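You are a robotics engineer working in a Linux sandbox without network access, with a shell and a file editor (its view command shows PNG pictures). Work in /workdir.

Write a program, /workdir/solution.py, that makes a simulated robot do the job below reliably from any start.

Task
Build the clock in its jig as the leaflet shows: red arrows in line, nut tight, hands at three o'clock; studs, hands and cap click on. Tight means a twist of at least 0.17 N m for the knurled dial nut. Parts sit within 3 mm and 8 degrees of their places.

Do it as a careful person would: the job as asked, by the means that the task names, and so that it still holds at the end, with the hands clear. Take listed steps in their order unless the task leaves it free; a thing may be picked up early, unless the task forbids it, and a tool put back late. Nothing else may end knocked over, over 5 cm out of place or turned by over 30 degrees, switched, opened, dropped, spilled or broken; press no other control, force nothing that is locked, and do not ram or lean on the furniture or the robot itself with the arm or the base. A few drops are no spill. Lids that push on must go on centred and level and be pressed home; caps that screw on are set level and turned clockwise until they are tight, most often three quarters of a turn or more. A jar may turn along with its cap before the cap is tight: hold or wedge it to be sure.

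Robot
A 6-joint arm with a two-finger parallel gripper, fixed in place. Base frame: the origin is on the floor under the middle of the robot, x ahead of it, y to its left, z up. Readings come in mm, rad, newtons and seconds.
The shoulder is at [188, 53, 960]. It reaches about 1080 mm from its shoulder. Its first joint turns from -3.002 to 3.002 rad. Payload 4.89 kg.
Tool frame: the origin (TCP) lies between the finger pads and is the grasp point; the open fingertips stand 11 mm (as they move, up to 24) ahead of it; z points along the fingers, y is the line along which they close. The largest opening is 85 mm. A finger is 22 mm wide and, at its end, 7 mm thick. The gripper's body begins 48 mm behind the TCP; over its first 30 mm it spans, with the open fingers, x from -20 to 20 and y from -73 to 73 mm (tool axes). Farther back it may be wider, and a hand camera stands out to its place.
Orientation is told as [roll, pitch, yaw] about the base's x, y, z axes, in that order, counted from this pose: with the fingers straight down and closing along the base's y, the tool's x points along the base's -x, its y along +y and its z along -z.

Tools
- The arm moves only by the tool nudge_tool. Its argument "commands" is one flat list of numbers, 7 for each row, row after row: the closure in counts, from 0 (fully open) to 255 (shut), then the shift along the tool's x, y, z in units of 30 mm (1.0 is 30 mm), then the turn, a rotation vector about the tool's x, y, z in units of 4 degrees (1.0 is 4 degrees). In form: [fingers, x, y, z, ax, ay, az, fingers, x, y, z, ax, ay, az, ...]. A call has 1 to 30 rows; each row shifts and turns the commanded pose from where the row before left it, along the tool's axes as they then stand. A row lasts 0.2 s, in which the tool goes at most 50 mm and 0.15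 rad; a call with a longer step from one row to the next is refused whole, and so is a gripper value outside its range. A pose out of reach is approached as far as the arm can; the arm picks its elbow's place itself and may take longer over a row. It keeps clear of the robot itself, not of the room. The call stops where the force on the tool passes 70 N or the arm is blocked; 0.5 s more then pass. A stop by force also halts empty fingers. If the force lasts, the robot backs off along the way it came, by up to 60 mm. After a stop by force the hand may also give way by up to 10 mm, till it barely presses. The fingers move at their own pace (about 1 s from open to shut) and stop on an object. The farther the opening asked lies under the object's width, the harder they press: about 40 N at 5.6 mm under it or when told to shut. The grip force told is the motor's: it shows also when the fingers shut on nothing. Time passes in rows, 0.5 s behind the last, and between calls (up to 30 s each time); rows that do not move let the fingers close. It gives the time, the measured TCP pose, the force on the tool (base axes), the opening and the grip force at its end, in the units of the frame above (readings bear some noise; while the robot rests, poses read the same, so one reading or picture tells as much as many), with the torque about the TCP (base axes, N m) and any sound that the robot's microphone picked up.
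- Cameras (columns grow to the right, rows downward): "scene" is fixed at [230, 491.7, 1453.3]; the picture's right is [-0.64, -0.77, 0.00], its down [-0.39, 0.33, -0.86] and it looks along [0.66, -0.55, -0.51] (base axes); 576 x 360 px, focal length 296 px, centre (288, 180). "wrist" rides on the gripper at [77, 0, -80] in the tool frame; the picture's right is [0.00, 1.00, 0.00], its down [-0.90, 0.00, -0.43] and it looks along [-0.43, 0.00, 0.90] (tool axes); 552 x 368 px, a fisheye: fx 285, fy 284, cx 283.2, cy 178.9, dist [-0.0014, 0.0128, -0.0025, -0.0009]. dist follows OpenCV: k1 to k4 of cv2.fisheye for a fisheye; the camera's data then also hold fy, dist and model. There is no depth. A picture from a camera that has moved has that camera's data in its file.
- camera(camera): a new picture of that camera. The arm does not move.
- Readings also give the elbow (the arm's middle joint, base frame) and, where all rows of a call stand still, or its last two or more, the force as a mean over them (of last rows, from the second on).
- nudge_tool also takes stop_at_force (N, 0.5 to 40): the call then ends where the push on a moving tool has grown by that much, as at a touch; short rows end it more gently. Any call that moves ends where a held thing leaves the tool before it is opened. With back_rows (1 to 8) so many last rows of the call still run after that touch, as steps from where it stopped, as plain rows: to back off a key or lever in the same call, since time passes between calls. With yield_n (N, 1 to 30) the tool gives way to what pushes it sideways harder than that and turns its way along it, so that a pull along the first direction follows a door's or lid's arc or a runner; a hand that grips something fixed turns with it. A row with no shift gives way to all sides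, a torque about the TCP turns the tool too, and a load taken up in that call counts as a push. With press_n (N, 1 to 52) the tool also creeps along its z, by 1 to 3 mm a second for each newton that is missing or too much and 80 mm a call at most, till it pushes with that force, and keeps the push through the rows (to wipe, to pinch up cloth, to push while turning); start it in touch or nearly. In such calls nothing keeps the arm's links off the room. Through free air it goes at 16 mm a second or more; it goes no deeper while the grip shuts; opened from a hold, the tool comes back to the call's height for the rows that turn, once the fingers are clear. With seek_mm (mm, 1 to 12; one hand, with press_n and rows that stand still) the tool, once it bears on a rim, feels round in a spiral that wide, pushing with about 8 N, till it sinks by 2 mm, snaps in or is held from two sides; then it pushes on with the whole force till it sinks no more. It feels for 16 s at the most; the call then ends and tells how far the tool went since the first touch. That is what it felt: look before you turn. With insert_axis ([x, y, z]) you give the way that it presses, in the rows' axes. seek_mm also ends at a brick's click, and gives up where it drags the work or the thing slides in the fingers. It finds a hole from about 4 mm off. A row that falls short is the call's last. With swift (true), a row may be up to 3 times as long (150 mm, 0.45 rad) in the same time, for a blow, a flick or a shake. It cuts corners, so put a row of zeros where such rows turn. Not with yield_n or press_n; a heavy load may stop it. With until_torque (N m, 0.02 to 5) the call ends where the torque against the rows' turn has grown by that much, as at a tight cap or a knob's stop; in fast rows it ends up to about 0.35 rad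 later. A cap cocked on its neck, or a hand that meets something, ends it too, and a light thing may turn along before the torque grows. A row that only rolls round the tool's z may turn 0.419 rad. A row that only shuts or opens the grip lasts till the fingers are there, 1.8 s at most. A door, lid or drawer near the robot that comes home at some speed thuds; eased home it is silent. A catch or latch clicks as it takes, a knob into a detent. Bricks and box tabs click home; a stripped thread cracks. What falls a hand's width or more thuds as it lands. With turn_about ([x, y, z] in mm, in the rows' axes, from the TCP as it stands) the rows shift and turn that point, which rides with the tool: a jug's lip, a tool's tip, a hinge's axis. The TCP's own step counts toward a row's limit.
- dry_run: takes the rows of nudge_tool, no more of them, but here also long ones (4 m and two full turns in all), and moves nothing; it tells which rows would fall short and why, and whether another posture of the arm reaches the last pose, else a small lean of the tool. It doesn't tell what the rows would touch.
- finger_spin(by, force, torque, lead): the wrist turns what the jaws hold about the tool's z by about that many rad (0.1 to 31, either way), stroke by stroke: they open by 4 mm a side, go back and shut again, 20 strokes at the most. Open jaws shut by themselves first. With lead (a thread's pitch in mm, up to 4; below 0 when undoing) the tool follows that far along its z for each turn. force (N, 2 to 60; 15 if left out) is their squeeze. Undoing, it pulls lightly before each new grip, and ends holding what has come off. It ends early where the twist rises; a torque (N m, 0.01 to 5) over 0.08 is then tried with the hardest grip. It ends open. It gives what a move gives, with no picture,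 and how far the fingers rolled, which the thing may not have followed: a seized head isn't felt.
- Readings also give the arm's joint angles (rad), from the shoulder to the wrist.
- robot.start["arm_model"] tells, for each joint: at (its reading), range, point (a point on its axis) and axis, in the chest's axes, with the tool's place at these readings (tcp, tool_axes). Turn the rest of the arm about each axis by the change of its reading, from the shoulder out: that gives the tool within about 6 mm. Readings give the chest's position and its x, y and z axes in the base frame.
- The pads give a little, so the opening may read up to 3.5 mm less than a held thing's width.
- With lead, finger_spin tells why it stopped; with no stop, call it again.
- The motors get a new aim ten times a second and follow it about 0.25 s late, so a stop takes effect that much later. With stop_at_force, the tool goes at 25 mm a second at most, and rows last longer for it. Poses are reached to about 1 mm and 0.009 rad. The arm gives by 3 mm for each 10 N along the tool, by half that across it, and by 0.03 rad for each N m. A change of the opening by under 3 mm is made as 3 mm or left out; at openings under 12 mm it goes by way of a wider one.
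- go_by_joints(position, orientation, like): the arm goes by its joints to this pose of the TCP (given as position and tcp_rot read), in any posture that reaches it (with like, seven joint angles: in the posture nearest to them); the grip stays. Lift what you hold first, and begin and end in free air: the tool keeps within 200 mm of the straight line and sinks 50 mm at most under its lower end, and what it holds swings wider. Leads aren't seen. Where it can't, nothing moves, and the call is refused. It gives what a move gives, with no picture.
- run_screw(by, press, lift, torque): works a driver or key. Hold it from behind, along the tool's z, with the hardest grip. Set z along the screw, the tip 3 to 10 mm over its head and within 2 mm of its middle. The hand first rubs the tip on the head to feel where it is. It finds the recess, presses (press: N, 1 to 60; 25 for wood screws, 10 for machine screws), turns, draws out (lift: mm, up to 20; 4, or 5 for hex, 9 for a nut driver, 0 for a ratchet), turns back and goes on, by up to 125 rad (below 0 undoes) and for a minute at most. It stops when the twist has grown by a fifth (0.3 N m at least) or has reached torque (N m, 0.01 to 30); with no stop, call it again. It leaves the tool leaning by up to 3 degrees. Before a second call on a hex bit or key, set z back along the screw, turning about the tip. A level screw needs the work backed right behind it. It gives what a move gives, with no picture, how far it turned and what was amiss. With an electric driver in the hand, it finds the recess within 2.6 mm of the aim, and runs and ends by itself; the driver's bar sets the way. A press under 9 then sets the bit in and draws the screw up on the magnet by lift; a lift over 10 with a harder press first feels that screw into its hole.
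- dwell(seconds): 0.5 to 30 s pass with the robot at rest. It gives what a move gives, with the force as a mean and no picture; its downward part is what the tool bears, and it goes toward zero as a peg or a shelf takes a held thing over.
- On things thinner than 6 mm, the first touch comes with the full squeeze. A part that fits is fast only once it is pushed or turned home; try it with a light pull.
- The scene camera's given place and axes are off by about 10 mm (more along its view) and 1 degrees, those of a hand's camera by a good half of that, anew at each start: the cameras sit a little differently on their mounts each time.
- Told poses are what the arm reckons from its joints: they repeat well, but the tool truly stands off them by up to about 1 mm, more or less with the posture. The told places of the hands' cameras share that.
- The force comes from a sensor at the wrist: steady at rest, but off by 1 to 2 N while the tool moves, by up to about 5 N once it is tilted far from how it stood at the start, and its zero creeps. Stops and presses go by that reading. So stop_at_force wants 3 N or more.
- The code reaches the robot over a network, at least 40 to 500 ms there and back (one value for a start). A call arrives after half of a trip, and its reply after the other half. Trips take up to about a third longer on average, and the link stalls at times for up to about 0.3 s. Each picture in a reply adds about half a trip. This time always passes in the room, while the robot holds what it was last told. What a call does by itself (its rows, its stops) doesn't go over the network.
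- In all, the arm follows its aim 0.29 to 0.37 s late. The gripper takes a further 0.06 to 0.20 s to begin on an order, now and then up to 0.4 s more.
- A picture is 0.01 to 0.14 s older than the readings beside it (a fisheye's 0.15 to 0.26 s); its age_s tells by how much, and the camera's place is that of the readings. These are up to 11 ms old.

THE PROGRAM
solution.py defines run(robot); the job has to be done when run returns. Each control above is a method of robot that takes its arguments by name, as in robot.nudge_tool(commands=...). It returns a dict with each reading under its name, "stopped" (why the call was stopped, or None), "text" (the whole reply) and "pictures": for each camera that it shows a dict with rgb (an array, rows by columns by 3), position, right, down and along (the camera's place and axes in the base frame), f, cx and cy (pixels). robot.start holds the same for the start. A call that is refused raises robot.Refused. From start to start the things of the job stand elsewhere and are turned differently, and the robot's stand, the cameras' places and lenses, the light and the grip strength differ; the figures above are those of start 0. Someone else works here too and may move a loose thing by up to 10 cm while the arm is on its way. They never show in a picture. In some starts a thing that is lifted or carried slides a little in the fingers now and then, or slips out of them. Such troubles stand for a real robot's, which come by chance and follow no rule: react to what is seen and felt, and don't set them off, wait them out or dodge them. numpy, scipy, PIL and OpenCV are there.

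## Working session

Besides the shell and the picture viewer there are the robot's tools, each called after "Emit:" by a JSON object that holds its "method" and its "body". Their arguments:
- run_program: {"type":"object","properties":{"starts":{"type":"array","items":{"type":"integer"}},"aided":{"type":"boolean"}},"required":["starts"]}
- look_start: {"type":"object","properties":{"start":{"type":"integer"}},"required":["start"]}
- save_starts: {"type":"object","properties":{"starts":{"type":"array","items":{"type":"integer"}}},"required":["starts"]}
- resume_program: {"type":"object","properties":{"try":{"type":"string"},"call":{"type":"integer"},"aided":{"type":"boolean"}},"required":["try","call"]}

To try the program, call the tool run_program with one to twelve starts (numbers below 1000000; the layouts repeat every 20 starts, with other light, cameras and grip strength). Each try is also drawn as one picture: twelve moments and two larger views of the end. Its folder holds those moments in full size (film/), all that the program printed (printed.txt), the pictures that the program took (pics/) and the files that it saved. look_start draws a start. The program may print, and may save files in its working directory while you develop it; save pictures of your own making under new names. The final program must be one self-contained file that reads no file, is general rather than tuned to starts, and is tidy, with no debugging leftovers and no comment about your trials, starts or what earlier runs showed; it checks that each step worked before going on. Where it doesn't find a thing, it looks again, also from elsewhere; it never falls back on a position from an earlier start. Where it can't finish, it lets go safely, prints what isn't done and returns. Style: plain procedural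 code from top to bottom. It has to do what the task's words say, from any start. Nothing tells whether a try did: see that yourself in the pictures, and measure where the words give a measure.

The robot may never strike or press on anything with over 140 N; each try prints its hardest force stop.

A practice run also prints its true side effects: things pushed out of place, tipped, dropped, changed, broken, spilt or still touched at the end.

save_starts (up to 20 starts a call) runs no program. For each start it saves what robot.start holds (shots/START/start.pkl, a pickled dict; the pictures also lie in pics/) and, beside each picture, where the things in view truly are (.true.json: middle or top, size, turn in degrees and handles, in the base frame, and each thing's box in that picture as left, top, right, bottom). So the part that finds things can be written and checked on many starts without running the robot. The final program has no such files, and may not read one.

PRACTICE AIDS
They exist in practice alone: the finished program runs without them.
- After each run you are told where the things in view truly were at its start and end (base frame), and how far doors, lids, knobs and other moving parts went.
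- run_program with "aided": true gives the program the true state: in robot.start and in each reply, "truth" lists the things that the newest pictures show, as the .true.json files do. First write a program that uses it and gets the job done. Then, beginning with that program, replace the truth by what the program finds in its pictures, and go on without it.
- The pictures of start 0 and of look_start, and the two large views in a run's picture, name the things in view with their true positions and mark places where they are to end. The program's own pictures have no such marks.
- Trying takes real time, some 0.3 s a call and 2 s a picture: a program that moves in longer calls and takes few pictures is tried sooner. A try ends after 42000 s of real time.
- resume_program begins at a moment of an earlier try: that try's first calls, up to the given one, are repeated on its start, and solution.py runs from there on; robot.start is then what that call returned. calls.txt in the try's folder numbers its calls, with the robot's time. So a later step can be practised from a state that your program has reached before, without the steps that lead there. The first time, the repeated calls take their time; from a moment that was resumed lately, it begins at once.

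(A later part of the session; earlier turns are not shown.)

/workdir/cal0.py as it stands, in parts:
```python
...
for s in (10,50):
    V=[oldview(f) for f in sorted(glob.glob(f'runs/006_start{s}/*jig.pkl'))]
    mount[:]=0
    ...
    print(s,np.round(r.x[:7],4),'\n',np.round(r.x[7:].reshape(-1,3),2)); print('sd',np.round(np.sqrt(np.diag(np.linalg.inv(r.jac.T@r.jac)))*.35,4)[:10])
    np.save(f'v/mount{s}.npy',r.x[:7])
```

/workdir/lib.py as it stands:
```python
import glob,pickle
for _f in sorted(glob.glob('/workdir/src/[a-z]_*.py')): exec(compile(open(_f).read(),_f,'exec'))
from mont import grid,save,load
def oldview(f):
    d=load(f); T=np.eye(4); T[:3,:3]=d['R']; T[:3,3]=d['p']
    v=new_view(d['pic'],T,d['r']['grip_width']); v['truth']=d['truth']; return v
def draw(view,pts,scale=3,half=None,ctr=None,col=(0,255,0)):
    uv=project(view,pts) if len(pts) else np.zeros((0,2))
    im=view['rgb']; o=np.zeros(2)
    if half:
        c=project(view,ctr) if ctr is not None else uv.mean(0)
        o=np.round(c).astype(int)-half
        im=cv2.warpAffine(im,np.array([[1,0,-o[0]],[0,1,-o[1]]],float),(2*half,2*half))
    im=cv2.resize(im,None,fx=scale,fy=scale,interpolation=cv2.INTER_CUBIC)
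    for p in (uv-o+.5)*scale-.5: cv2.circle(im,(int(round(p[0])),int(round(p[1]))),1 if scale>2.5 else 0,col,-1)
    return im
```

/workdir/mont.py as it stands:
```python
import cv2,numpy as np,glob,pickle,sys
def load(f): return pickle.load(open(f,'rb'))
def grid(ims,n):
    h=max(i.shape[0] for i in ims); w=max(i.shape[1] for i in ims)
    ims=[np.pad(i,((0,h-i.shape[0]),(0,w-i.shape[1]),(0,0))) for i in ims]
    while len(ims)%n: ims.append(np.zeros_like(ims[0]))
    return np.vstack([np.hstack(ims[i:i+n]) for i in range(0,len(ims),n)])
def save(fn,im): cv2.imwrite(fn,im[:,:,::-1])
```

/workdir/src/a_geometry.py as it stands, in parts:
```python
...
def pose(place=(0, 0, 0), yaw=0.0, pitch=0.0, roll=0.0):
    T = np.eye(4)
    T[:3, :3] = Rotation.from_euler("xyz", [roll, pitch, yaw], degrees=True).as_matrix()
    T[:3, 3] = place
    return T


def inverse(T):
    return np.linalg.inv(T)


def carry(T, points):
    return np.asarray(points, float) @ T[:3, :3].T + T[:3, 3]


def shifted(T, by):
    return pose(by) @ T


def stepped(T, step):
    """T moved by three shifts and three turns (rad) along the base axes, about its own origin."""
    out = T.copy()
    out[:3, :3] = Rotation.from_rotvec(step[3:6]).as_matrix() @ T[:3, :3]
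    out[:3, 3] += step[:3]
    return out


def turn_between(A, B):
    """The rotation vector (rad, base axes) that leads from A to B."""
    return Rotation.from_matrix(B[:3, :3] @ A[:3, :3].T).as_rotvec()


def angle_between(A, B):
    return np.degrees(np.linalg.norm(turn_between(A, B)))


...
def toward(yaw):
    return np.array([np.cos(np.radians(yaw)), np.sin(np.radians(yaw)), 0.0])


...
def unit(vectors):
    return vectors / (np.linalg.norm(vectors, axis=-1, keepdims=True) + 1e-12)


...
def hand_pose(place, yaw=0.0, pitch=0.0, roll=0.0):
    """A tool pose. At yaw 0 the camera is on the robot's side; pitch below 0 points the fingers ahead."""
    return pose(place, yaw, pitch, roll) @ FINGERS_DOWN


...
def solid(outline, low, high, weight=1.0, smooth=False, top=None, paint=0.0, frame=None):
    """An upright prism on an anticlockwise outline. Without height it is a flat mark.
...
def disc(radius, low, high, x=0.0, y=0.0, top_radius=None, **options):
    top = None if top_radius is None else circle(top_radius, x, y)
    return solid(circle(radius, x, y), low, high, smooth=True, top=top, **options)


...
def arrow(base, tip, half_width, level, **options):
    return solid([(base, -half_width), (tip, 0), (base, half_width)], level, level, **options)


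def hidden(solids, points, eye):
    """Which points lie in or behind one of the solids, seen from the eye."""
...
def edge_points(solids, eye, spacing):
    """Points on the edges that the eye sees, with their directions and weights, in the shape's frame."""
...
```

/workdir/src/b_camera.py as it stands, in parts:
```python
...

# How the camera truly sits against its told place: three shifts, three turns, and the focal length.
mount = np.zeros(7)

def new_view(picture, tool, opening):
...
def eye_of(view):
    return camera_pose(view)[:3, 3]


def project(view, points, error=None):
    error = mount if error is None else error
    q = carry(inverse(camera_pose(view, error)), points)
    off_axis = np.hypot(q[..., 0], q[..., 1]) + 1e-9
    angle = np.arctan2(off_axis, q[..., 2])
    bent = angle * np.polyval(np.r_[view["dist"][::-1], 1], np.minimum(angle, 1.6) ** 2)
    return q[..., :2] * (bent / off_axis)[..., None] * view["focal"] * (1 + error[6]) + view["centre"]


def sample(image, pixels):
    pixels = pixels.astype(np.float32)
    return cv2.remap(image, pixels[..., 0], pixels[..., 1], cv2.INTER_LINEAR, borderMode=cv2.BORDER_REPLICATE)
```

```bash
cd /workdir; python -c "
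from lib import *
np.set_printoptions(suppress=True,linewidth=200)
V=[oldview(f) for f in sorted(glob.glob(f'runs/006_start10/*.pkl'))]
Ms=[inverse(v['tool'])@v['told'] for v in V]
M=Ms[0].copy(); M[:3,3]=np.mean([m[:3,3] for m in Ms],0); M[:3,:3]=Rotation.from_matrix([m[:3,:3] for m in Ms]).mean().as_matrix(); print(M)
for v,m in zip(V,Ms):
    T=v['told']@inverse(M)
    print(np.round(m[:3,3],2),np.round(T[:3,3],2),np.round(Rotation.from_matrix((T@FINGERS_DOWN)[:3,:3]).as_euler('xyz',degrees=True),2),np.round(Rotation.from_matrix((T@FINGERS_DOWN)[:3,:3]).as_rotvec(degrees=True),2))
"
```

```text
[[ -0.0008881   -0.90264673  -0.43038133  77.03095   ]
 [  0.99999959  -0.00073255  -0.00052713  -0.1815792 ]
 [  0.00016054  -0.43038162   0.90264701 -80.51931895]
 [  0.           0.           0.           1.        ]]
[ 76.95  -0.24 -80.42] [ 626.09 -151.95  866.26] [-0.13 20.43 -0.19] [-0.1  20.43 -0.17]
[ 76.98  -0.15 -80.43] [ 560.11 -151.63  878.47] [ -0.16 -10.06   0.51] [ -0.11 -10.06   0.5 ]
[ 77.18   0.24 -80.47] [ 587.28 -121.91  874.12] [-0.13  9.73 59.66] [-5.18  8.76 59.53]
[ 77.18   0.5  -80.5 ] [ 546.57 -113.    870.54] [  0.04  15.16 119.86] [-15.82   9.21 119.03]
[ 77.06  -0.33 -80.54] [ 587.62 -181.88  874.16] [ -0.26   9.88 -60.06] [  4.94   9.09 -59.88]
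[ 76.93  -0.08 -80.46] [ 547.04 -192.15  870.55] [   0.33   15.26 -119.95] [  16.16    8.88 -119.16]
[ 77.33   0.14 -80.58] [ 621.86 -207.28  855.6 ] [25.15 20.16 -0.08] [24.9  19.82 -4.5 ]
[ 77.28  -0.54 -80.04] [622.12 -97.03 854.65] [-25.24  19.87  -0.07] [-24.98  19.56   4.31]
[ 77.25   0.02 -80.54] [ 663.09 -151.53  839.65] [-0.02 39.62  0.11] [-0.06 39.62  0.12]
[ 77.42   0.26 -80.27] [ 569.86 -100.22  797.02] [ 0.24 20.09 89.89] [-15.55  15.96  88.84]
[ 77.12  -0.09 -80.6 ] [ 570.13 -204.95  795.95] [  0.09  20.05 -89.72] [ 15.76  15.69 -88.73]
[ 76.98  -0.58 -80.39] [ 593.24 -152.3   973.4 ] [-0.07 10.02 -0.08] [-0.06 10.02 -0.07]
[ 77.16  -0.53 -80.73] [ 602.67 -152.22  811.91] [ 0.2  -0.24 -0.14] [ 0.2  -0.24 -0.14]
[ 76.88  -0.1  -80.62] [ 499.44 -150.35  850.91] [0.07 0.13 0.35] [0.07 0.13 0.35]
[ 76.87  -0.24 -80.65] [ 499.53 -150.08  849.9 ] [0.24 0.14 0.37] [0.24 0.14 0.37]
[ 76.9   -0.16 -80.4 ] [ 499.38 -150.11  850.73] [-0.27  0.04 -0.15] [-0.27  0.04 -0.15]
[ 76.84  -0.35 -80.64] [ 500.44 -150.11  849.78] [ 0.32 -0.37  0.34] [ 0.32 -0.37  0.34]
[ 76.86  -0.31 -80.55] [ 500.47 -149.92  850.03] [-0.28  0.04 -0.15] [-0.28  0.04 -0.15]
[ 76.9   -0.71 -80.6 ] [ 499.47 -150.24  850.83] [-0.28  0.04 -0.17] [-0.28  0.04 -0.17]
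[ 76.87  -0.24 -80.65] [ 499.68 -150.39  849.84] [0.2  0.1  0.33] [0.2  0.11 0.33]
[ 76.96  -0.37 -80.55] [ 499.7  -150.34  850.85] [ 0.09  0.09 -0.18] [ 0.09  0.09 -0.18]
[ 76.96  -0.35 -80.65] [ 500.71 -150.06  849.66] [ 0.07  0.09 -0.18] [ 0.07  0.09 -0.18]
[ 77.04  -0.09 -80.64] [ 500.69 -149.8   849.72] [ 0.18 -0.4  -0.17] [ 0.18 -0.4  -0.17]
[ 76.86  -0.06 -80.55] [ 499.67 -150.31  849.73] [0.05 0.11 0.32] [0.05 0.11 0.32]
```

```bash
cd /workdir; python - <<'EOF'
import re
s=open('src/b_camera.py').read()
s=s.replace("three shifts, three turns, and the focal length.\nmount = np.zeros(7)","three shifts and three turns.\nmount = np.zeros(6)")
s=s.replace('''    error = mount if error is None else error
    q = carry''','''    q = carry''').replace(' * (1 + error[6])','')
s+='''

def gripper_solids(opening, margin=0.0):
    """The fingers, their links and the body, in the tool's frame."""
    half, tip = opening / 2, fingertip(opening)
    parts = []
    for side in (0, 180):
        # Outlines are given in the tool's y and z and are drawn out along its x.
        frame = pose(yaw=side) @ pose(yaw=90, roll=90)
        pad = [(half, tip + margin), (half, tip - 38), (half + 8 + margin, tip - 38),
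               (half + 8 + margin, tip + margin)]
        back = [(half + 6, tip - 6), (half + 6, tip - 40), (half + 24 + margin, tip - 40), (half + 9 + margin, tip - 6)]
        links = [(half, tip - 36), (4, -85), (70, -95), (max(66, half + 34), tip - 58), (half + 24, tip - 36)]
        parts += [solid(pad, -11 - margin, 11 + margin, frame=frame), solid(back, -9 - margin, 9 + margin, frame=frame),
                  solid(links, -20 - margin, 20 + margin, frame=frame)]
    return parts + [box(-24, 24, -40, 40, -90, -46)]


def fingertip(opening):
    """How far the fingertips stand ahead of the TCP."""
    return 11 + np.sqrt(57.5 ** 2 - (opening / 2 - 5.6) ** 2) - 44.1


def in_sight(view, points, margin=1.5):
    """Which points lie inside the picture and not behind the gripper."""
    pixels = project(view, points)
    rows, columns = view["rgb"].shape[:2]
    inside = (pixels > 3).all(axis=1) & (pixels < [columns - 4, rows - 4]).all(axis=1)
    inside &= np.linalg.norm(pixels - view["centre"], axis=1) < 300
    to_tool = inverse(view["tool"])
    return inside & ~hidden(gripper_solids(view["opening"], margin), carry(to_tool, points),
                            carry(to_tool, eye_of(view)))
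'''
open('src/b_camera.py','w').write(s)
EOF
cat > src/c_fitting.py <<'EOF'
# ---------------------------------------------------------------- matching shapes to pictures


def edge_strength(step, colour, level, shading):
    """How strongly a step between two colours speaks for an edge.

    A change of hue counts in full. A change of brightness, which may be a shadow, counts by the share `shading`.
    """
    hue = np.cross(step, colour) / level ** 2
    return np.concatenate([hue, shading * step.sum(axis=-1, keepdims=True) / (np.sqrt(3) * level)], axis=-1)


def trace_edges(view, shape, T, reach, blockers=()):
    """Look across each edge of the shape for the nearest clear edge in the picture."""
    eye = eye_of(view)
    distance = np.linalg.norm(eye - T[:3, 3])
    local, along, weight = edge_points(shape["solids"], carry(inverse(T), eye), max(distance / 140, shape["spacing"]))
    points = carry(T, local)
    keep = in_sight(view, points) & ~hidden(blockers, points, eye)
    seen = weight[keep].sum() / max(weight.sum(), 1e-9)
    if keep.sum() < 4:
        return None
    local, along, weight, points = local[keep], along[keep], weight[keep], points[keep]
    pixels = project(view, points)
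    tangent = project(view, carry(T, local + 0.1 * along)) - pixels
    weight = weight * np.linalg.norm(tangent, axis=1) * 10
    across = unit(tangent)[:, ::-1] * [1, -1]
    offsets = np.arange(-reach - 1.5, reach + 1.6, 0.5)
    line = pixels[:, None] + across[:, None] * offsets[None, :, None]
    image = cv2.GaussianBlur(view["rgb"].astype(np.float32), (0, 0), 0.6)
    sideways = unit(tangent)[:, None] * 0.8
    before, after = sample(image, line - sideways), sample(image, line + sideways)
    colours = (before + after) / 2
    level = np.linalg.norm(colours, axis=2).mean(axis=1)[:, None, None] + 30
    middle = colours[:, 2:-2]
    strength = np.linalg.norm(edge_strength((colours[:, 4:] - colours[:, :-4]), middle, level, shape["shading"]), axis=2)
    crosswise = np.linalg.norm(edge_strength((after - before)[:, 2:-2] * 1.25, middle, level, shape["shading"]), axis=2)
    offsets = offsets[2:-2]
    left, centre, right = strength[:, :-2], strength[:, 1:-1], strength[:, 2:]
    clear = (centre >= left) & (centre >= right) & (centre > 1.3 * crosswise[:, 1:-1])
    merit = clear * np.sqrt(centre) * np.exp(-0.5 * (offsets[1:-1] / (0.8 * reach)) ** 2)
    row, best = np.arange(len(pixels)), merit.argmax(axis=1)
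    bend = (2 * centre - left - right)[row, best] + 1e-9
    offset = offsets[1:-1][best] + 0.25 * np.clip((right - left)[row, best] / bend, -1, 1)
    peak = (centre * clear)[row, best]
    return dict(view=view, local=local, across=across, target=pixels + across * offset[:, None], miss=offset,
                weight=weight, trust=peak ** 2 / (peak ** 2 + 0.03 ** 2), seen=seen)


def edge_misses(traces, T, error=None):
    return np.concatenate([np.sum((project(t["view"], carry(T, t["local"]), error) - t["target"]) * t["across"], axis=1)
                           for t in traces])


def solve_robustly(misses, start, weight, prior, spread, scale):
    """Gauss-Newton steps on misses(x) in pixels, with outliers weighed down and x held near the prior."""
    x = start.copy()
    nudges = np.diag(np.minimum(spread, 1.0) * 1e-3)
    for _ in range(4):
        now = misses(x)
        slopes = np.stack([(misses(x + n) - now) / n.sum() for n in nudges], axis=1)
        w = weight / (1 + (now / scale) ** 2) ** 2
        hold = np.diag(1 / spread ** 2)
        x -= np.linalg.solve(slopes.T @ (slopes * w[:, None]) + hold, slopes.T @ (w * now) + hold @ (x - prior))
    return x


def support(traces):
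    """The share of a shape's edges that the pictures bear out."""
    total = sum(t["weight"].sum() for t in traces)
    return sum((t["weight"] * t["trust"] * np.exp(-0.5 * (t["miss"] / 0.9) ** 2)).sum() for t in traces) / max(total, 1e-9)


def fit(views, shape, T, spread, reaches=(5, 3, 2, 2), blockers=()):
    """Refine a pose. spread: how far it may be off, in mm and degrees, along and about the base axes."""
    spread = np.array(spread, float) * [1, 1, 1, *[np.pi / 180] * 3]
    step, traces = np.zeros(6), []
    for reach in (*reaches, None):
        traces = [t for t in (trace_edges(v, shape, stepped(T, step), reach or 2, blockers) for v in views) if t]
        if not traces or reach is None:
            break
        weight = np.concatenate([t["weight"] * t["trust"] for t in traces]) / 4
        step = solve_robustly(lambda x: edge_misses(traces, stepped(T, x)), step, weight, 0 * step, spread, 0.5 * reach)
    return stepped(T, step), support(traces)
EOF
cat > dims.py <<'EOF'
from lib import *
np.set_printoptions(suppress=True,linewidth=200,precision=2)
def fitdims(views,make,d0,T,spread,reaches=(4,3,2,2,1.5,1.5),dsp=2.0,blockers=()):
    """fit dimension dict + pose by finite differences: sample points are matched by nearest neighbour"""
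    from scipy.spatial import cKDTree
    keys=list(d0); d=np.array([d0[k] for k in keys],float); dd0=d.copy()
    spread=np.array(spread,float)*[1,1,1,*[np.pi/180]*3]; step=np.zeros(6)
    for reach in reaches:
        sh=make(**dict(zip(keys,d)))
        tr=[t for t in (trace_edges(v,sh,stepped(T,step),reach,blockers) for v in views) if t]
        for t in tr:
            eye=carry(inverse(stepped(T,step)),eye_of(t['view'])); sp=max(np.linalg.norm(eye)/140,sh['spacing']); J=[]
            for i in range(len(d)):
                e=d.copy(); e[i]+=.002
                q=edge_points(make(**dict(zip(keys,e)))['solids'],eye,sp)[0]
                dist,j=cKDTree(q).query(t['local']); J.append((q[j]-t['local'])*(dist<.02)[:,None]/.002)
            t['J']=np.array(J); t['l0']=t['local'].copy()
        def mis(x):
            for t in tr: t['local']=t['l0']+np.tensordot(x[6:]-d,t['J'],1)
            return edge_misses(tr,stepped(T,x[:6]))
        w=np.concatenate([t['weight']*t['trust'] for t in tr])/4
        x=solve_robustly(mis,np.r_[step,d],w,np.r_[0*step,dd0],np.r_[spread,np.full(len(d),dsp)],.5*reach)
        step,d=x[:6],x[6:]
    Tn=stepped(T,step); out=dict(zip(keys,np.round(d,2).tolist()))
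    print(out,'\n pose',Tn[:3,3],Rotation.from_matrix(Tn[:3,:3]).as_euler('xyz',degrees=True),'support %.2f'%support(tr))
    return make(**out),Tn
def show(views,sh,T,half,scale,ctr=(0,0,0),sp=1.5):
    o=[]
    for v in views:
        p=carry(T,edge_points(sh['solids'],carry(inverse(T),eye_of(v)),sp)[0]); p=p[in_sight(v,p)]
        o.append(draw(v,p,scale,half,carry(T,ctr)))
    return o
EOF
cat > t1.py <<'EOF'
from dims import *
def jig(x0,x1,hy,sr,sz,ab,at,aw,wi,wo,wh,gp,pr,pd,ph,sd,az):
    S=[box(x0,x1,-hy,hy,-8,0)]+[disc(sr,sz,sz,a*sd,b*sd) for a in(-1,1) for b in (-1,1)]+[arrow(ab,at,aw,az)]
    S+=[box(-wo,-wi,-wo,wo,0,wh),box(-wi,wi,wi,wo,0,wh),box(-wi,wi,-wo,-wi,0,wh),box(wi,wo,gp,wo,0,wh),box(wi,wo,-wo,-gp,0,wh)]
    S+=[disc(pr,0,ph,*(toward(a)[:2]*pd)) for a in (0,90,180,270)]
    return dict(solids=S,spacing=2,shading=.5)
for s in (10,50):
    V=[oldview(f) for f in sorted(glob.glob(f'runs/006_start{s}/*jig.pkl'))]
    mount[:]=np.load(f'v/mount{s}.npy')[:6]
    sh,T=fitdims(V,jig,dict(x0=-87,x1=125,hy=87,sr=4,sz=.7,ab=98,at=121,aw=13.5,wi=29,wo=37,wh=10,gp=14,pr=8,pd=70,ph=18,sd=76,az=.3),pose((560,-150.5,748)),[2,2,.5,.1,.1,2])
save('v/a.png',grid(show([V[1],V[9]],sh,T,150,3,sp=3)+[draw(v,carry(v['tool'],np.vstack([edge_points(gripper_solids(v['opening']),carry(inverse(v['tool']),eye_of(v)),2)[0]])),1.6) for v in [oldview(f) for f in sorted(glob.glob(f'runs/006_start50/*_g*.pkl'))[0:7:6]]],2))
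EOF
python t1.py
```

```text
{'x0': -87.33, 'x1': 125.1, 'hy': 87.42, 'sr': 3.67, 'sz': 0.39, 'ab': 97.65, 'at': 121.07, 'aw': 13.82, 'wi': 29.64, 'wo': 37.38, 'wh': 8.81, 'gp': 13.97, 'pr': 8.01, 'pd': 69.76, 'ph': 19.77, 'sd': 75.66, 'az': 0.49} 
 pose [ 560.44 -150.77  748.38] [ 0.04 -0.08 -0.11] support 0.70
{'x0': -87.73, 'x1': 125.84, 'hy': 87.79, 'sr': 3.83, 'sz': 0.36, 'ab': 98.1, 'at': 122.22, 'aw': 14.2, 'wi': 29.89, 'wo': 37.51, 'wh': 9.08, 'gp': 14.09, 'pr': 8.03, 'pd': 70.11, 'ph': 19.93, 'sd': 76.11, 'az': 0.27} 
 pose [ 559.68 -150.    748.32] [ 0.11  0.08 -0.34] support 0.75
```

View /workdir/v/a.png

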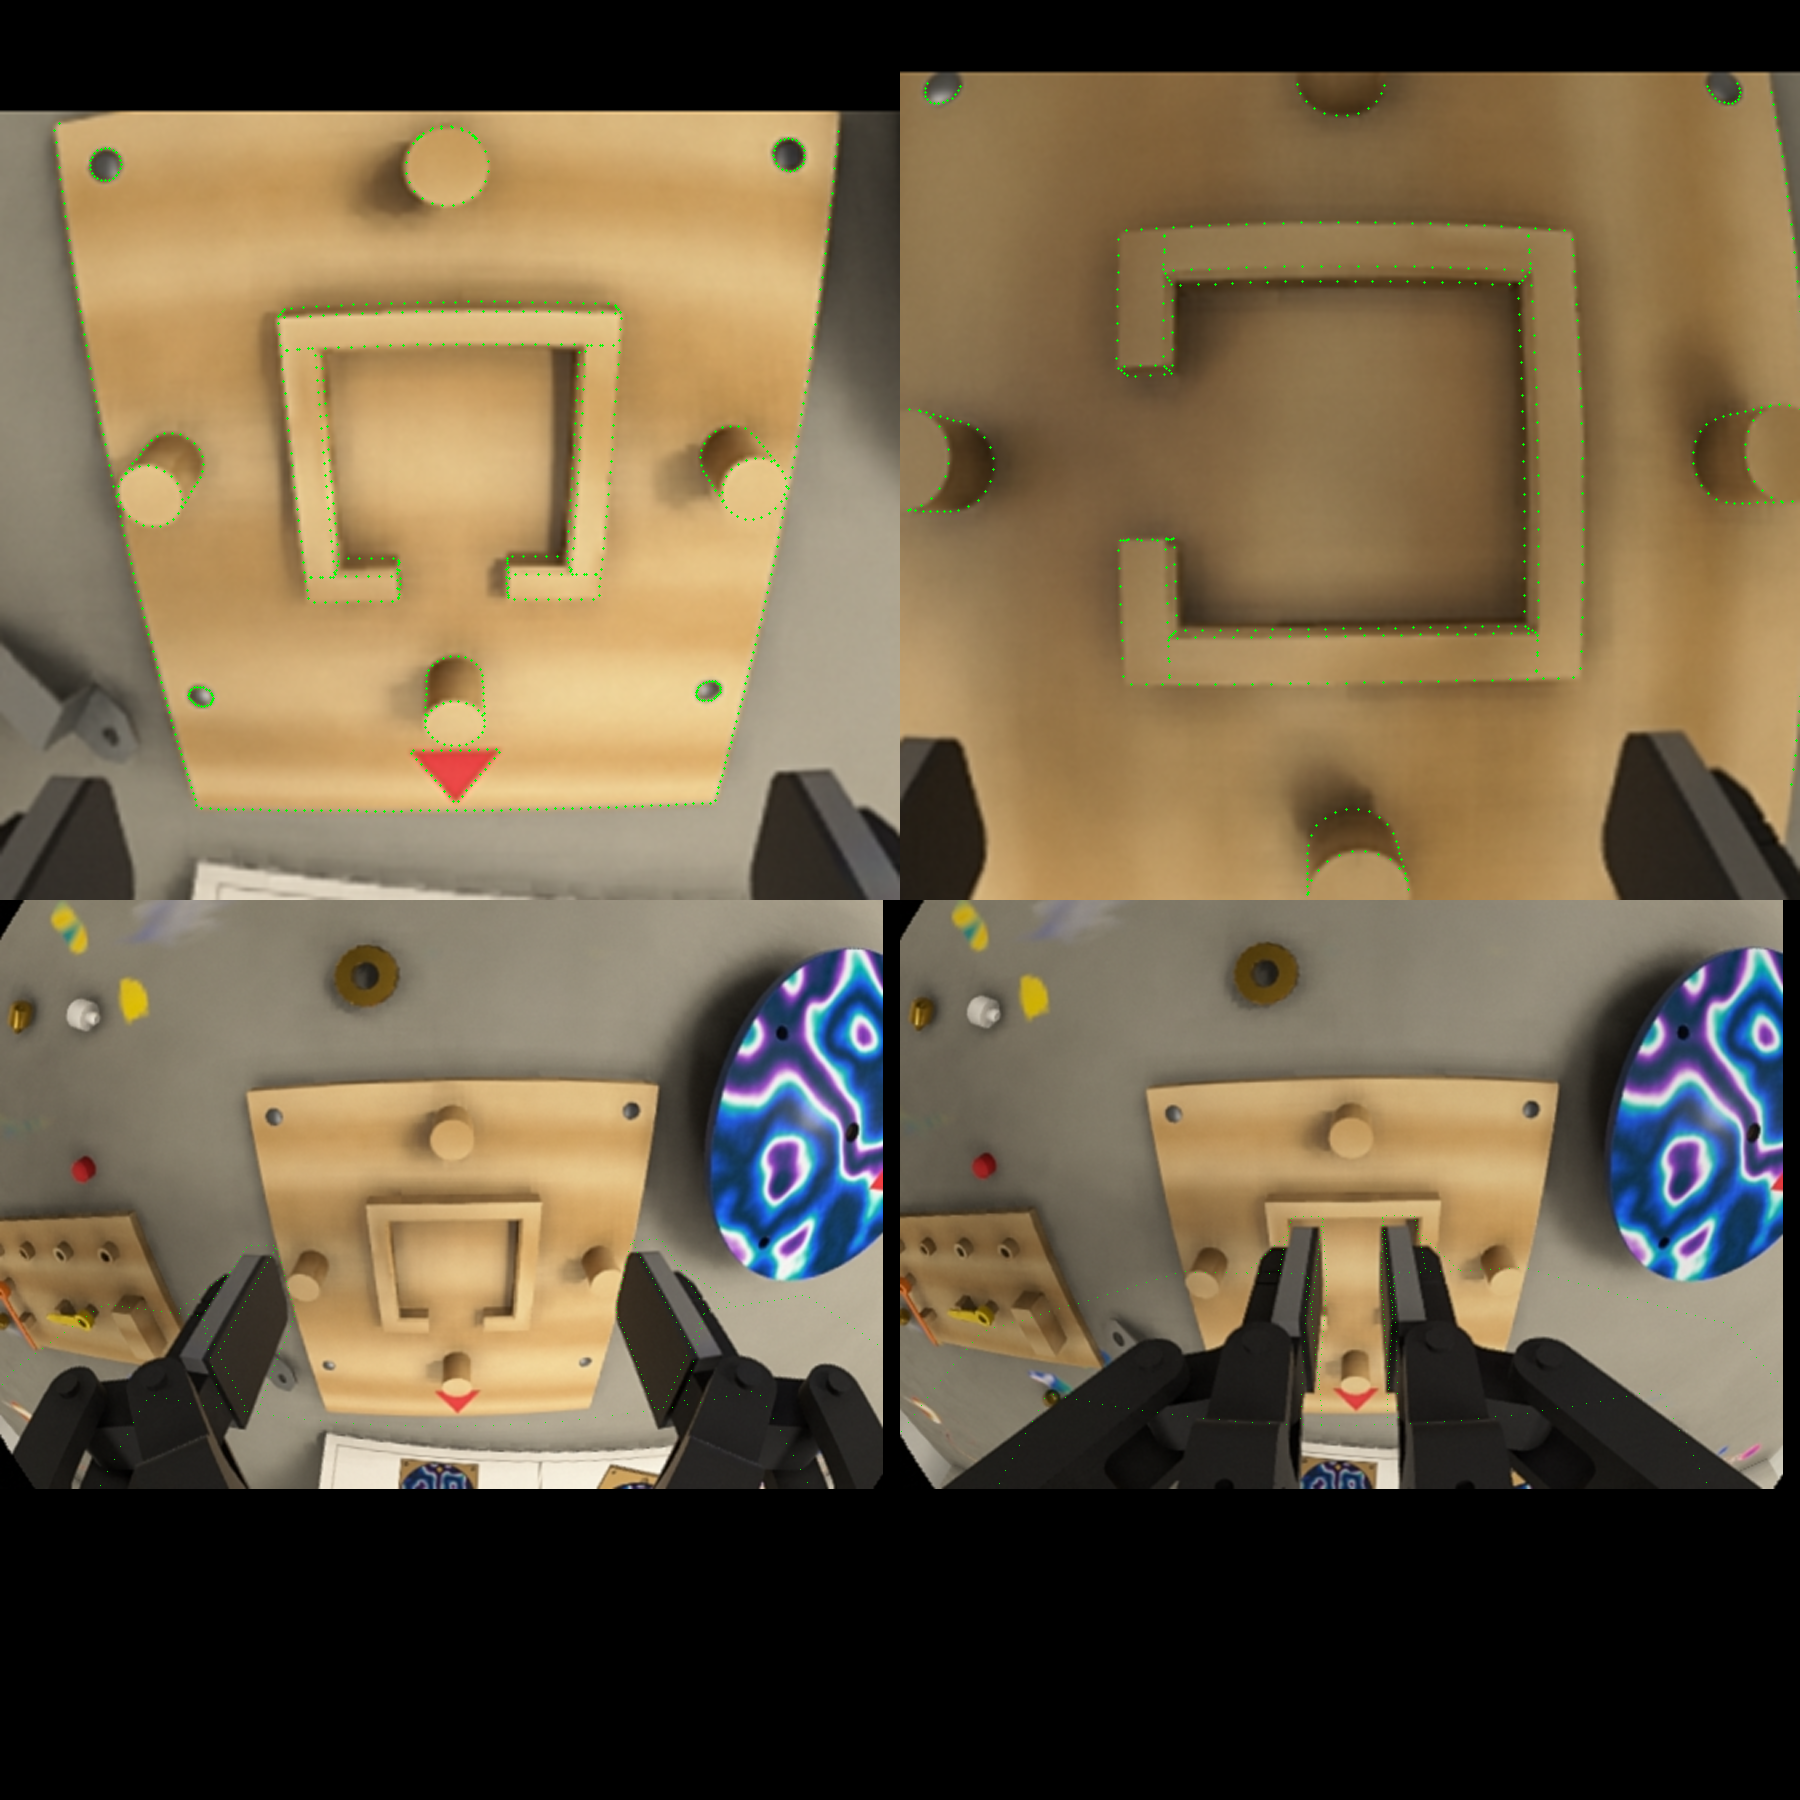

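```bash
cd /workdir
cat > src/e_motion.py <<'EOF'
# ---------------------------------------------------------------- moving the arm

# aim: the commanded tool pose; tool: the measured one; counts: the commanded closure.
arm = dict(aim=None, tool=None, counts=0, reply=None, offsets=[])


def note(reply):
    arm["reply"] = reply
    arm["tool"] = hand_pose(reply["position"], *np.degrees(reply["tcp_rot"][::-1]))
    return reply


def opening():
    return arm["reply"]["grip_width"]


def counts_for(width):
    return float(np.clip((85.2 - width) / 0.3341, 0, 255))


def between(A, B, share):
    return stepped(A, np.r_[B[:3, 3] - A[:3, 3], turn_between(A, B)] * share)


def line_to(start, goal, step=40.0, turn=7.0):
    count = int(max(1, np.ceil(gap(start, goal) / step), np.ceil(angle_between(start, goal) / turn)))
    return [between(start, goal, (i + 1) / count) for i in range(count)]


def rows_for(poses, counts):
    rows, last = [], arm["aim"]
    for T, closure in zip(poses, np.broadcast_to(counts, len(poses))):
        step = inverse(last) @ T
        rows += [closure, *(step[:3, 3] / 30), *(Rotation.from_matrix(step[:3, :3]).as_rotvec(degrees=True) / 4)]
        last = T
    return [float(x) for x in rows]


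def follow(robot, poses, counts=None, **options):
    """Send the tool through the poses, a row each. True if nothing stopped it."""
    counts = np.broadcast_to(arm["counts"] if counts is None else counts, len(poses))
    for first in range(0, len(poses), 30):
        part = slice(first, first + 30)
        reply = note(robot.nudge_tool(commands=rows_for(poses[part], counts[part]), **options))
        arm["aim"], arm["counts"] = poses[part][-1], counts[part][-1]
        if reply["stopped"] or "press_n" in options:
            arm["aim"] = arm["tool"]
        if reply["stopped"]:
            return False
    return True


def go(robot, goal, step=40.0, turn=7.0, **options):
    return follow(robot, line_to(arm["aim"], goal, step, turn), **options)


def set_fingers(robot, width):
    follow(robot, [arm["aim"]] * 2, counts_for(width))


def rest(robot):
    return note(robot.dwell(seconds=0.5))


def look(robot):
    """A wrist picture of the arm at rest."""
    rest(robot)
    view = new_view(robot.camera(camera="wrist")["pictures"]["wrist"], arm["tool"], opening())
    # The camera's place is told more finely than the tool's, so the tool's is worked out from it.
    arm["offsets"].append(inverse(view["tool"]) @ view["told"])
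    offset = pose(np.mean(arm["offsets"], axis=0)[:3, 3])
    offset[:3, :3] = Rotation.from_matrix(np.array(arm["offsets"])[:, :3, :3]).mean().as_matrix()
    arm["tool"] = view["tool"] = view["told"] @ inverse(offset)
    return view
EOF
cat >> lib.py <<'EOF'
import os,time
np.set_printoptions(suppress=True,linewidth=200,precision=2)
def eul(T): return np.round(Rotation.from_matrix((T@FINGERS_DOWN)[:3,:3]).as_euler('xyz',degrees=True),1)
def peul(T): return np.round(Rotation.from_matrix(T[:3,:3]).as_euler('xyz',degrees=True),1)
class Spy:
    """logs calls, keeps truth"""
    def __init__(s,robot,verbose=False):
        s.r=robot; s.start=robot.start; s.Refused=robot.Refused; s.truth=robot.start.get('truth'); s.verbose=verbose; s.n=0; s.log=open('log.txt','w'); s.tag=''
    def __getattr__(s,name):
        def call(**kw):
            s.n+=1
            r=getattr(s.r,name)(**kw)
            if r.get('truth') and name=='camera': s.truth=r['truth']
            if name not in('camera',):
                std=('time','position','tcp_rot','ft_force','torque','grip_width','finger_force','joint','elbow','chest','mean force')
                extra=[l for l in r['text'].split('\n') if not l.startswith(std)]
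                o={k:v for k,v in kw.items() if k!='commands'}
                line=f"#{s.n} {r.get('time')} {name[:5]} {o if name!='dwell' else ''} p={r.get('position')} F={r.get('mean force',r.get('ft_force'))} M={r.get('torque')} w={r.get('grip_width')}/{r.get('finger_force')} {r['stopped'] or ''} {extra or ''}"
                print(line,file=s.log,flush=True)
                if s.verbose and (name!='dwell' or s.verbose>1): print(line)
            return r
        return call
_look=look
def look(robot):
    v=_look(robot); v['truth']=robot.truth; v['call']=robot.n; v['mount']=mount.copy(); v['aim']=arm['aim']
    pickle.dump({k:x for k,x in v.items()},open(f'v{robot.n:04d}{robot.tag}.pkl','wb')); return v
def begin(robot,verbose=False):
    robot=Spy(robot,verbose); note(robot.start); arm['aim']=arm['tool']; 
    arm['counts']=0 if robot.start['finger_force']<5 and opening()>84 else counts_for(opening()-(8 if robot.start['finger_force']>5 else 0)); return robot
def truth(robot,name): return [t for t in robot.truth if name in t['name']]
def tr(robot,name): return [(t['centre'],t['yaw'],t['tilt'],t['foot_top_z']) for t in truth(robot,name)]
EOF
cat > solution.py <<'EOF'
import sys; sys.path.insert(0,'/workdir')
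from lib import *
def run(robot):
    robot=begin(robot); mount[:]=np.load('/workdir/v/mount50.npy')[:6]
    go(robot,hand_pose((480,-300,950))); look(robot)
    todo=[('board',[600,-425,755],190)]
    for n,k in [('clock movement','mov'),('clock hanger','hang'),('knurled dial nut','nut'),('twelve stud','tw'),('hour stud','stud'),('centre cap','cap'),('short hour hand','hh'),('long minute hand','mh'),('poured dial','dial')]:
        todo.append((k,n,{'dial':170,'mov':140}.get(k,120)))
    for k,n,dist in todo:
        robot.tag=k
        for yaw,pitch in [(0,20),(-140,0),(-70,-25),(0,-35 if k not in('dial','board') else -10),(70,-25),(130,0)]:
            if isinstance(n,str) and truth(robot,n): c=np.array(truth(robot,n)[-1]['centre'],float)
            elif not isinstance(n,str): c=np.array(n,float)
            T=hand_pose((0,0,0),yaw,pitch); R=T[:3,:3]
            d=unit(R@np.array([-0.43,0,0.9])-(0.25*R@np.array([-0.9,0,-0.43]) if pitch<=0 else 0))
            p=c-d*(dist+(10 if pitch<0 else 0))-R@np.array([77,0,-80]); p[2]=max(p[2],785 if k not in('mov','dial') else 822)
            T[:3,3]=p
            go(robot,shifted(arm['aim'],(0,0,860-arm['aim'][2,3])))
            if yaw==0 and pitch==20 or yaw==-140: go(robot,hand_pose((*p[:2],860)))
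            go(robot,shifted(T,(0,0,860-p[2]))); go(robot,T); look(robot)
    # touches
    robot.tag='touch'
    go(robot,hand_pose((480,200,880),0)); 
    P=np.array([520,330,830])
    for w,pitch,roll in [(85,0,0),(30,0,0),(14,0,0),(0,0,0),(14,-20,0),(14,20,0),(14,45,0),(14,-35,0),(14,-45,0),(14,-55,0),(14,0,-30),(14,0,-55),(6,0,-60),(6,0,-66),(6,0,-72),(6,0,-78),(24,0,-60),(24,0,-66),(24,0,-72),(24,0,-78)]:
        T=hand_pose(P,0,pitch,roll); go(robot,T); set_fingers(robot,w); go(robot,shifted(T,(0,0,-20)))
        ok=go(robot,shifted(T,(0,0,-85)),step=2.5,stop_at_force=4); r=arm['reply']; z1=arm['tool'][2,3]; r=rest(robot); F=r['mean force']
        print(w,round(opening(),1),pitch,roll,'z',z1,arm['tool'][2,3],'F',F,'M',r['torque'],'free z %.1f'%(arm['tool'][2,3]-740), ok)
        a=arm['aim']; go(robot,shifted(a,(0,0,10))); print('     after +10',arm['tool'][:3,3]-a[:3,3]); go(robot,T)
EOF
```

```text
(no output)
```

Emit:
{"method": "run_program", "body": {"starts": [50], "aided": true}}

```text
start 50: the program ran to its end; ended at 679 s after 464 calls; force stops 0; side effects: none; picture: runs/008_start50/film.png
truly, at the start (base frame, mm): clock movement middle [474.0, -530.0, 768.0], turned -70.0 degrees; clock hanger middle [639.0, -280.0, 745.0], turned -37.0 degrees; poured dial middle [481.0, 37.0, 771.0], turned -34.0 degrees; knurled dial nut middle [429.0, -182.0, 744.0], turned 78.0 degrees; twelve stud middle [424.0, -325.0, 747.0], turned -114.0 degrees; hour stud middle [648.0, -558.0, 747.0], turned 123.0 degrees; hour stud middle [709.0, -396.0, 747.0], turned -50.0 degrees; hour stud middle [414.0, -379.0, 747.0], turned 147.0 degrees; short hour hand middle [610.0, -418.0, 759.0], turned -87.0 degrees; long minute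 hand middle [622.0, -494.0, 759.0], turned -87.0 degrees; centre cap middle [506.0, -356.0, 745.0], turned -109.0 degrees; dial rest middle [481.0, 37.0, 754.0], turned -59.0 degrees; clock leaflet middle [848.0, -54.0, 873.0], turned -100.0 degrees
truly, at the end (base frame, mm): clock movement middle [474.0, -530.0, 768.0], turned -70.0 degrees; clock hanger middle [639.0, -280.0, 745.0], turned -37.0 degrees; poured dial middle [481.0, 37.0, 771.0], turned -34.0 degrees; knurled dial nut middle [429.0, -182.0, 744.0], turned 78.0 degrees; twelve stud middle [424.0, -325.0, 747.0], turned -114.0 degrees; hour stud middle [648.0, -558.0, 747.0], turned 123.0 degrees; hour stud middle [414.0, -379.0, 747.0], turned 147.0 degrees; short hour hand middle [610.0, -418.0, 759.0], turned -87.0 degrees; long minute hand middle [622.0, -494.0, 759.0], turned -87.0 degrees; clock leaflet middle [848.0, -54.0, 873.0], turned -100.0 degrees
85 85.1 0 0 z 842.1 842.2 F [-0.24, -0.5, 0.31] M [0.04, -0.08, 0.01] free z 102.2 True
     after +10 [267.4 -60.4 106.7]
30 29.9 0 0 z 841.8 841.8 F [-0.43, -1.6, 0.75] M [0.22, -0.05, 0.01] free z 101.8 True
     after +10 [267.6 -60.2 107. ]
14 14.0 0 0 z 842.4 842.5 F [-1.17, -1.01, 0.56] M [0.1, -0.18, -0.01] free z 102.5 True
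     after +10 [268.4 -59.9 107.1]
0 0.0 0 0 z 842.4 842.4 F [-1.02, -1.4, 0.86] M [0.16, -0.18, -0.02] free z 102.4 True
     after +10 [267.5 -60.3 106.8]
14 14.0 -20 0 z 843.3 843.4 F [-0.16, -2.15, 0.61] M [0.22, 0.05, 0.12] free z 103.4 True
     after +10 [266.5 -59.3 107.8]
14 14.0 20 0 z 843.2 843.4 F [0.17, -0.04, 0.57] M [0.03, -0.03, 0.0] free z 103.4 True
     after +10 [268.  -60.6 107.8]
14 14.0 45 0 z 842.4 842.5 F [0.33, -0.1, 0.55] M [-0.03, -0.03, 0.01] free z 102.5 True
     after +10 [275.6 -63.5 106.9]
14 14.0 -35 0 z 843.7 843.8 F [1.21, -3.87, 0.28] M [0.39, 0.2, 0.36] free z 103.8 True
     after +10 [275.3 -63.8 108.6]
14 14.0 -45 0 z 842.8 842.8 F [0.5, -4.0, -1.07] M [0.31, -0.04, 0.44] free z 102.8 True
     after +10 [275.3 -63.5 107.4]
14 14.0 -55 0 z 843.8 843.9 F [1.6, -4.65, -0.49] M [0.33, 0.07, 0.6] free z 103.9 True
     after +10 [275.4 -63.7 108.7]
14 14.0 0 -30 z 842.8 843.0 F [2.49, -1.0, 0.59] M [0.18, 0.3, -0.09] free z 103.0 True
     after +10 [275.4 -62.8 107.4]
14 14.0 0 -55 z 844.2 844.5 F [5.87, -0.51, -0.68] M [0.01, 0.66, -0.56] free z 104.5 True
     after +10 [275.5 -62.7 109.1]
6 6.0 0 -60 z 843.9 844.0 F [5.88, -1.93, -0.26] M [0.19, 0.58, -0.59] free z 104.0 True
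     after +10 [274.6 -61.  108.7]
6 6.0 0 -66 z 888.8 888.9 F [5.83, -1.09, 0.91] M [0.22, 0.56, -0.59] free z 148.9 True
     after +10 [266.6 -65.2 153.2]
6 6.0 0 -72 z 923.7 924.1 F [6.5, -1.07, -0.39] M [0.1, 0.66, -0.71] free z 184.1 True
     after +10 [257.2 -73.6 188.7]
6 6.0 0 -78 z 964.3 964.4 F [6.95, -1.12, -0.13] M [0.09, 0.63, -0.76] free z 224.4 True
     after +10 [246.4 -85.  228.2]
24 23.9 0 -60 z 964.7 964.7 F [5.1, -1.49, -0.04] M [0.15, 0.62, -0.39] free z 224.7 True
     after +10 [246.2 -84.6 228.4]
24 23.9 0 -66 z 964.9 965.0 F [5.25, -1.64, -0.09] M [0.18, 0.59, -0.49] free z 225.0 True
     after +10 [246.3 -83.7 228.6]
24 23.9 0 -72 z 963.9 964.0 F [6.29, -1.65, 0.06] M [0.13, 0.67, -0.68] free z 224.0 True
     after +10 [246.7 -83.7 228.2]
24 23.9 0 -78 z 964.9 965.0 F [6.79, -2.03, -0.06] M [0.25, 0.59, -0.78] free z 225.0 True
     after +10 [246.6 -83.9 229. ]
```

```bash
cd /workdir; head -12 runs/008_start50/printed.txt; grep stop_at runs/008_start50/log.txt | head -2
```

```text
85 85.1 0 0 z 842.1 842.2 F [-0.24, -0.5, 0.31] M [0.04, -0.08, 0.01] free z 102.2 True
     after +10 [267.4 -60.4 106.7]
30 29.9 0 0 z 841.8 841.8 F [-0.43, -1.6, 0.75] M [0.22, -0.05, 0.01] free z 101.8 True
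     after +10 [267.6 -60.2 107. ]
14 14.0 0 0 z 842.4 842.5 F [-1.17, -1.01, 0.56] M [0.1, -0.18, -0.01] free z 102.5 True
     after +10 [268.4 -59.9 107.1]
0 0.0 0 0 z 842.4 842.4 F [-1.02, -1.4, 0.86] M [0.16, -0.18, -0.02] free z 102.4 True
     after +10 [267.5 -60.3 106.8]
14 14.0 -20 0 z 843.3 843.4 F [-0.16, -2.15, 0.61] M [0.22, 0.05, 0.12] free z 103.4 True
     after +10 [266.5 -59.3 107.8]
14 14.0 20 0 z 843.2 843.4 F [0.17, -0.04, 0.57] M [0.03, -0.03, 0.0] free z 103.4 True
     after +10 [268.  -60.6 107.8]
#328 447.0 nudge {'stop_at_force': 4} p=[787.8, 271.5, 842.1] F=[-0.1, -0.4, 0.4] M=[0.03, -0.03, 0.03] w=85.1/0.0  
#335 459.6 nudge {'stop_at_force': 4} p=[788.1, 271.7, 841.8] F=[-0.4, -1.8, 1.0] M=[0.21, -0.05, 0.01] w=29.9/0.1  
```

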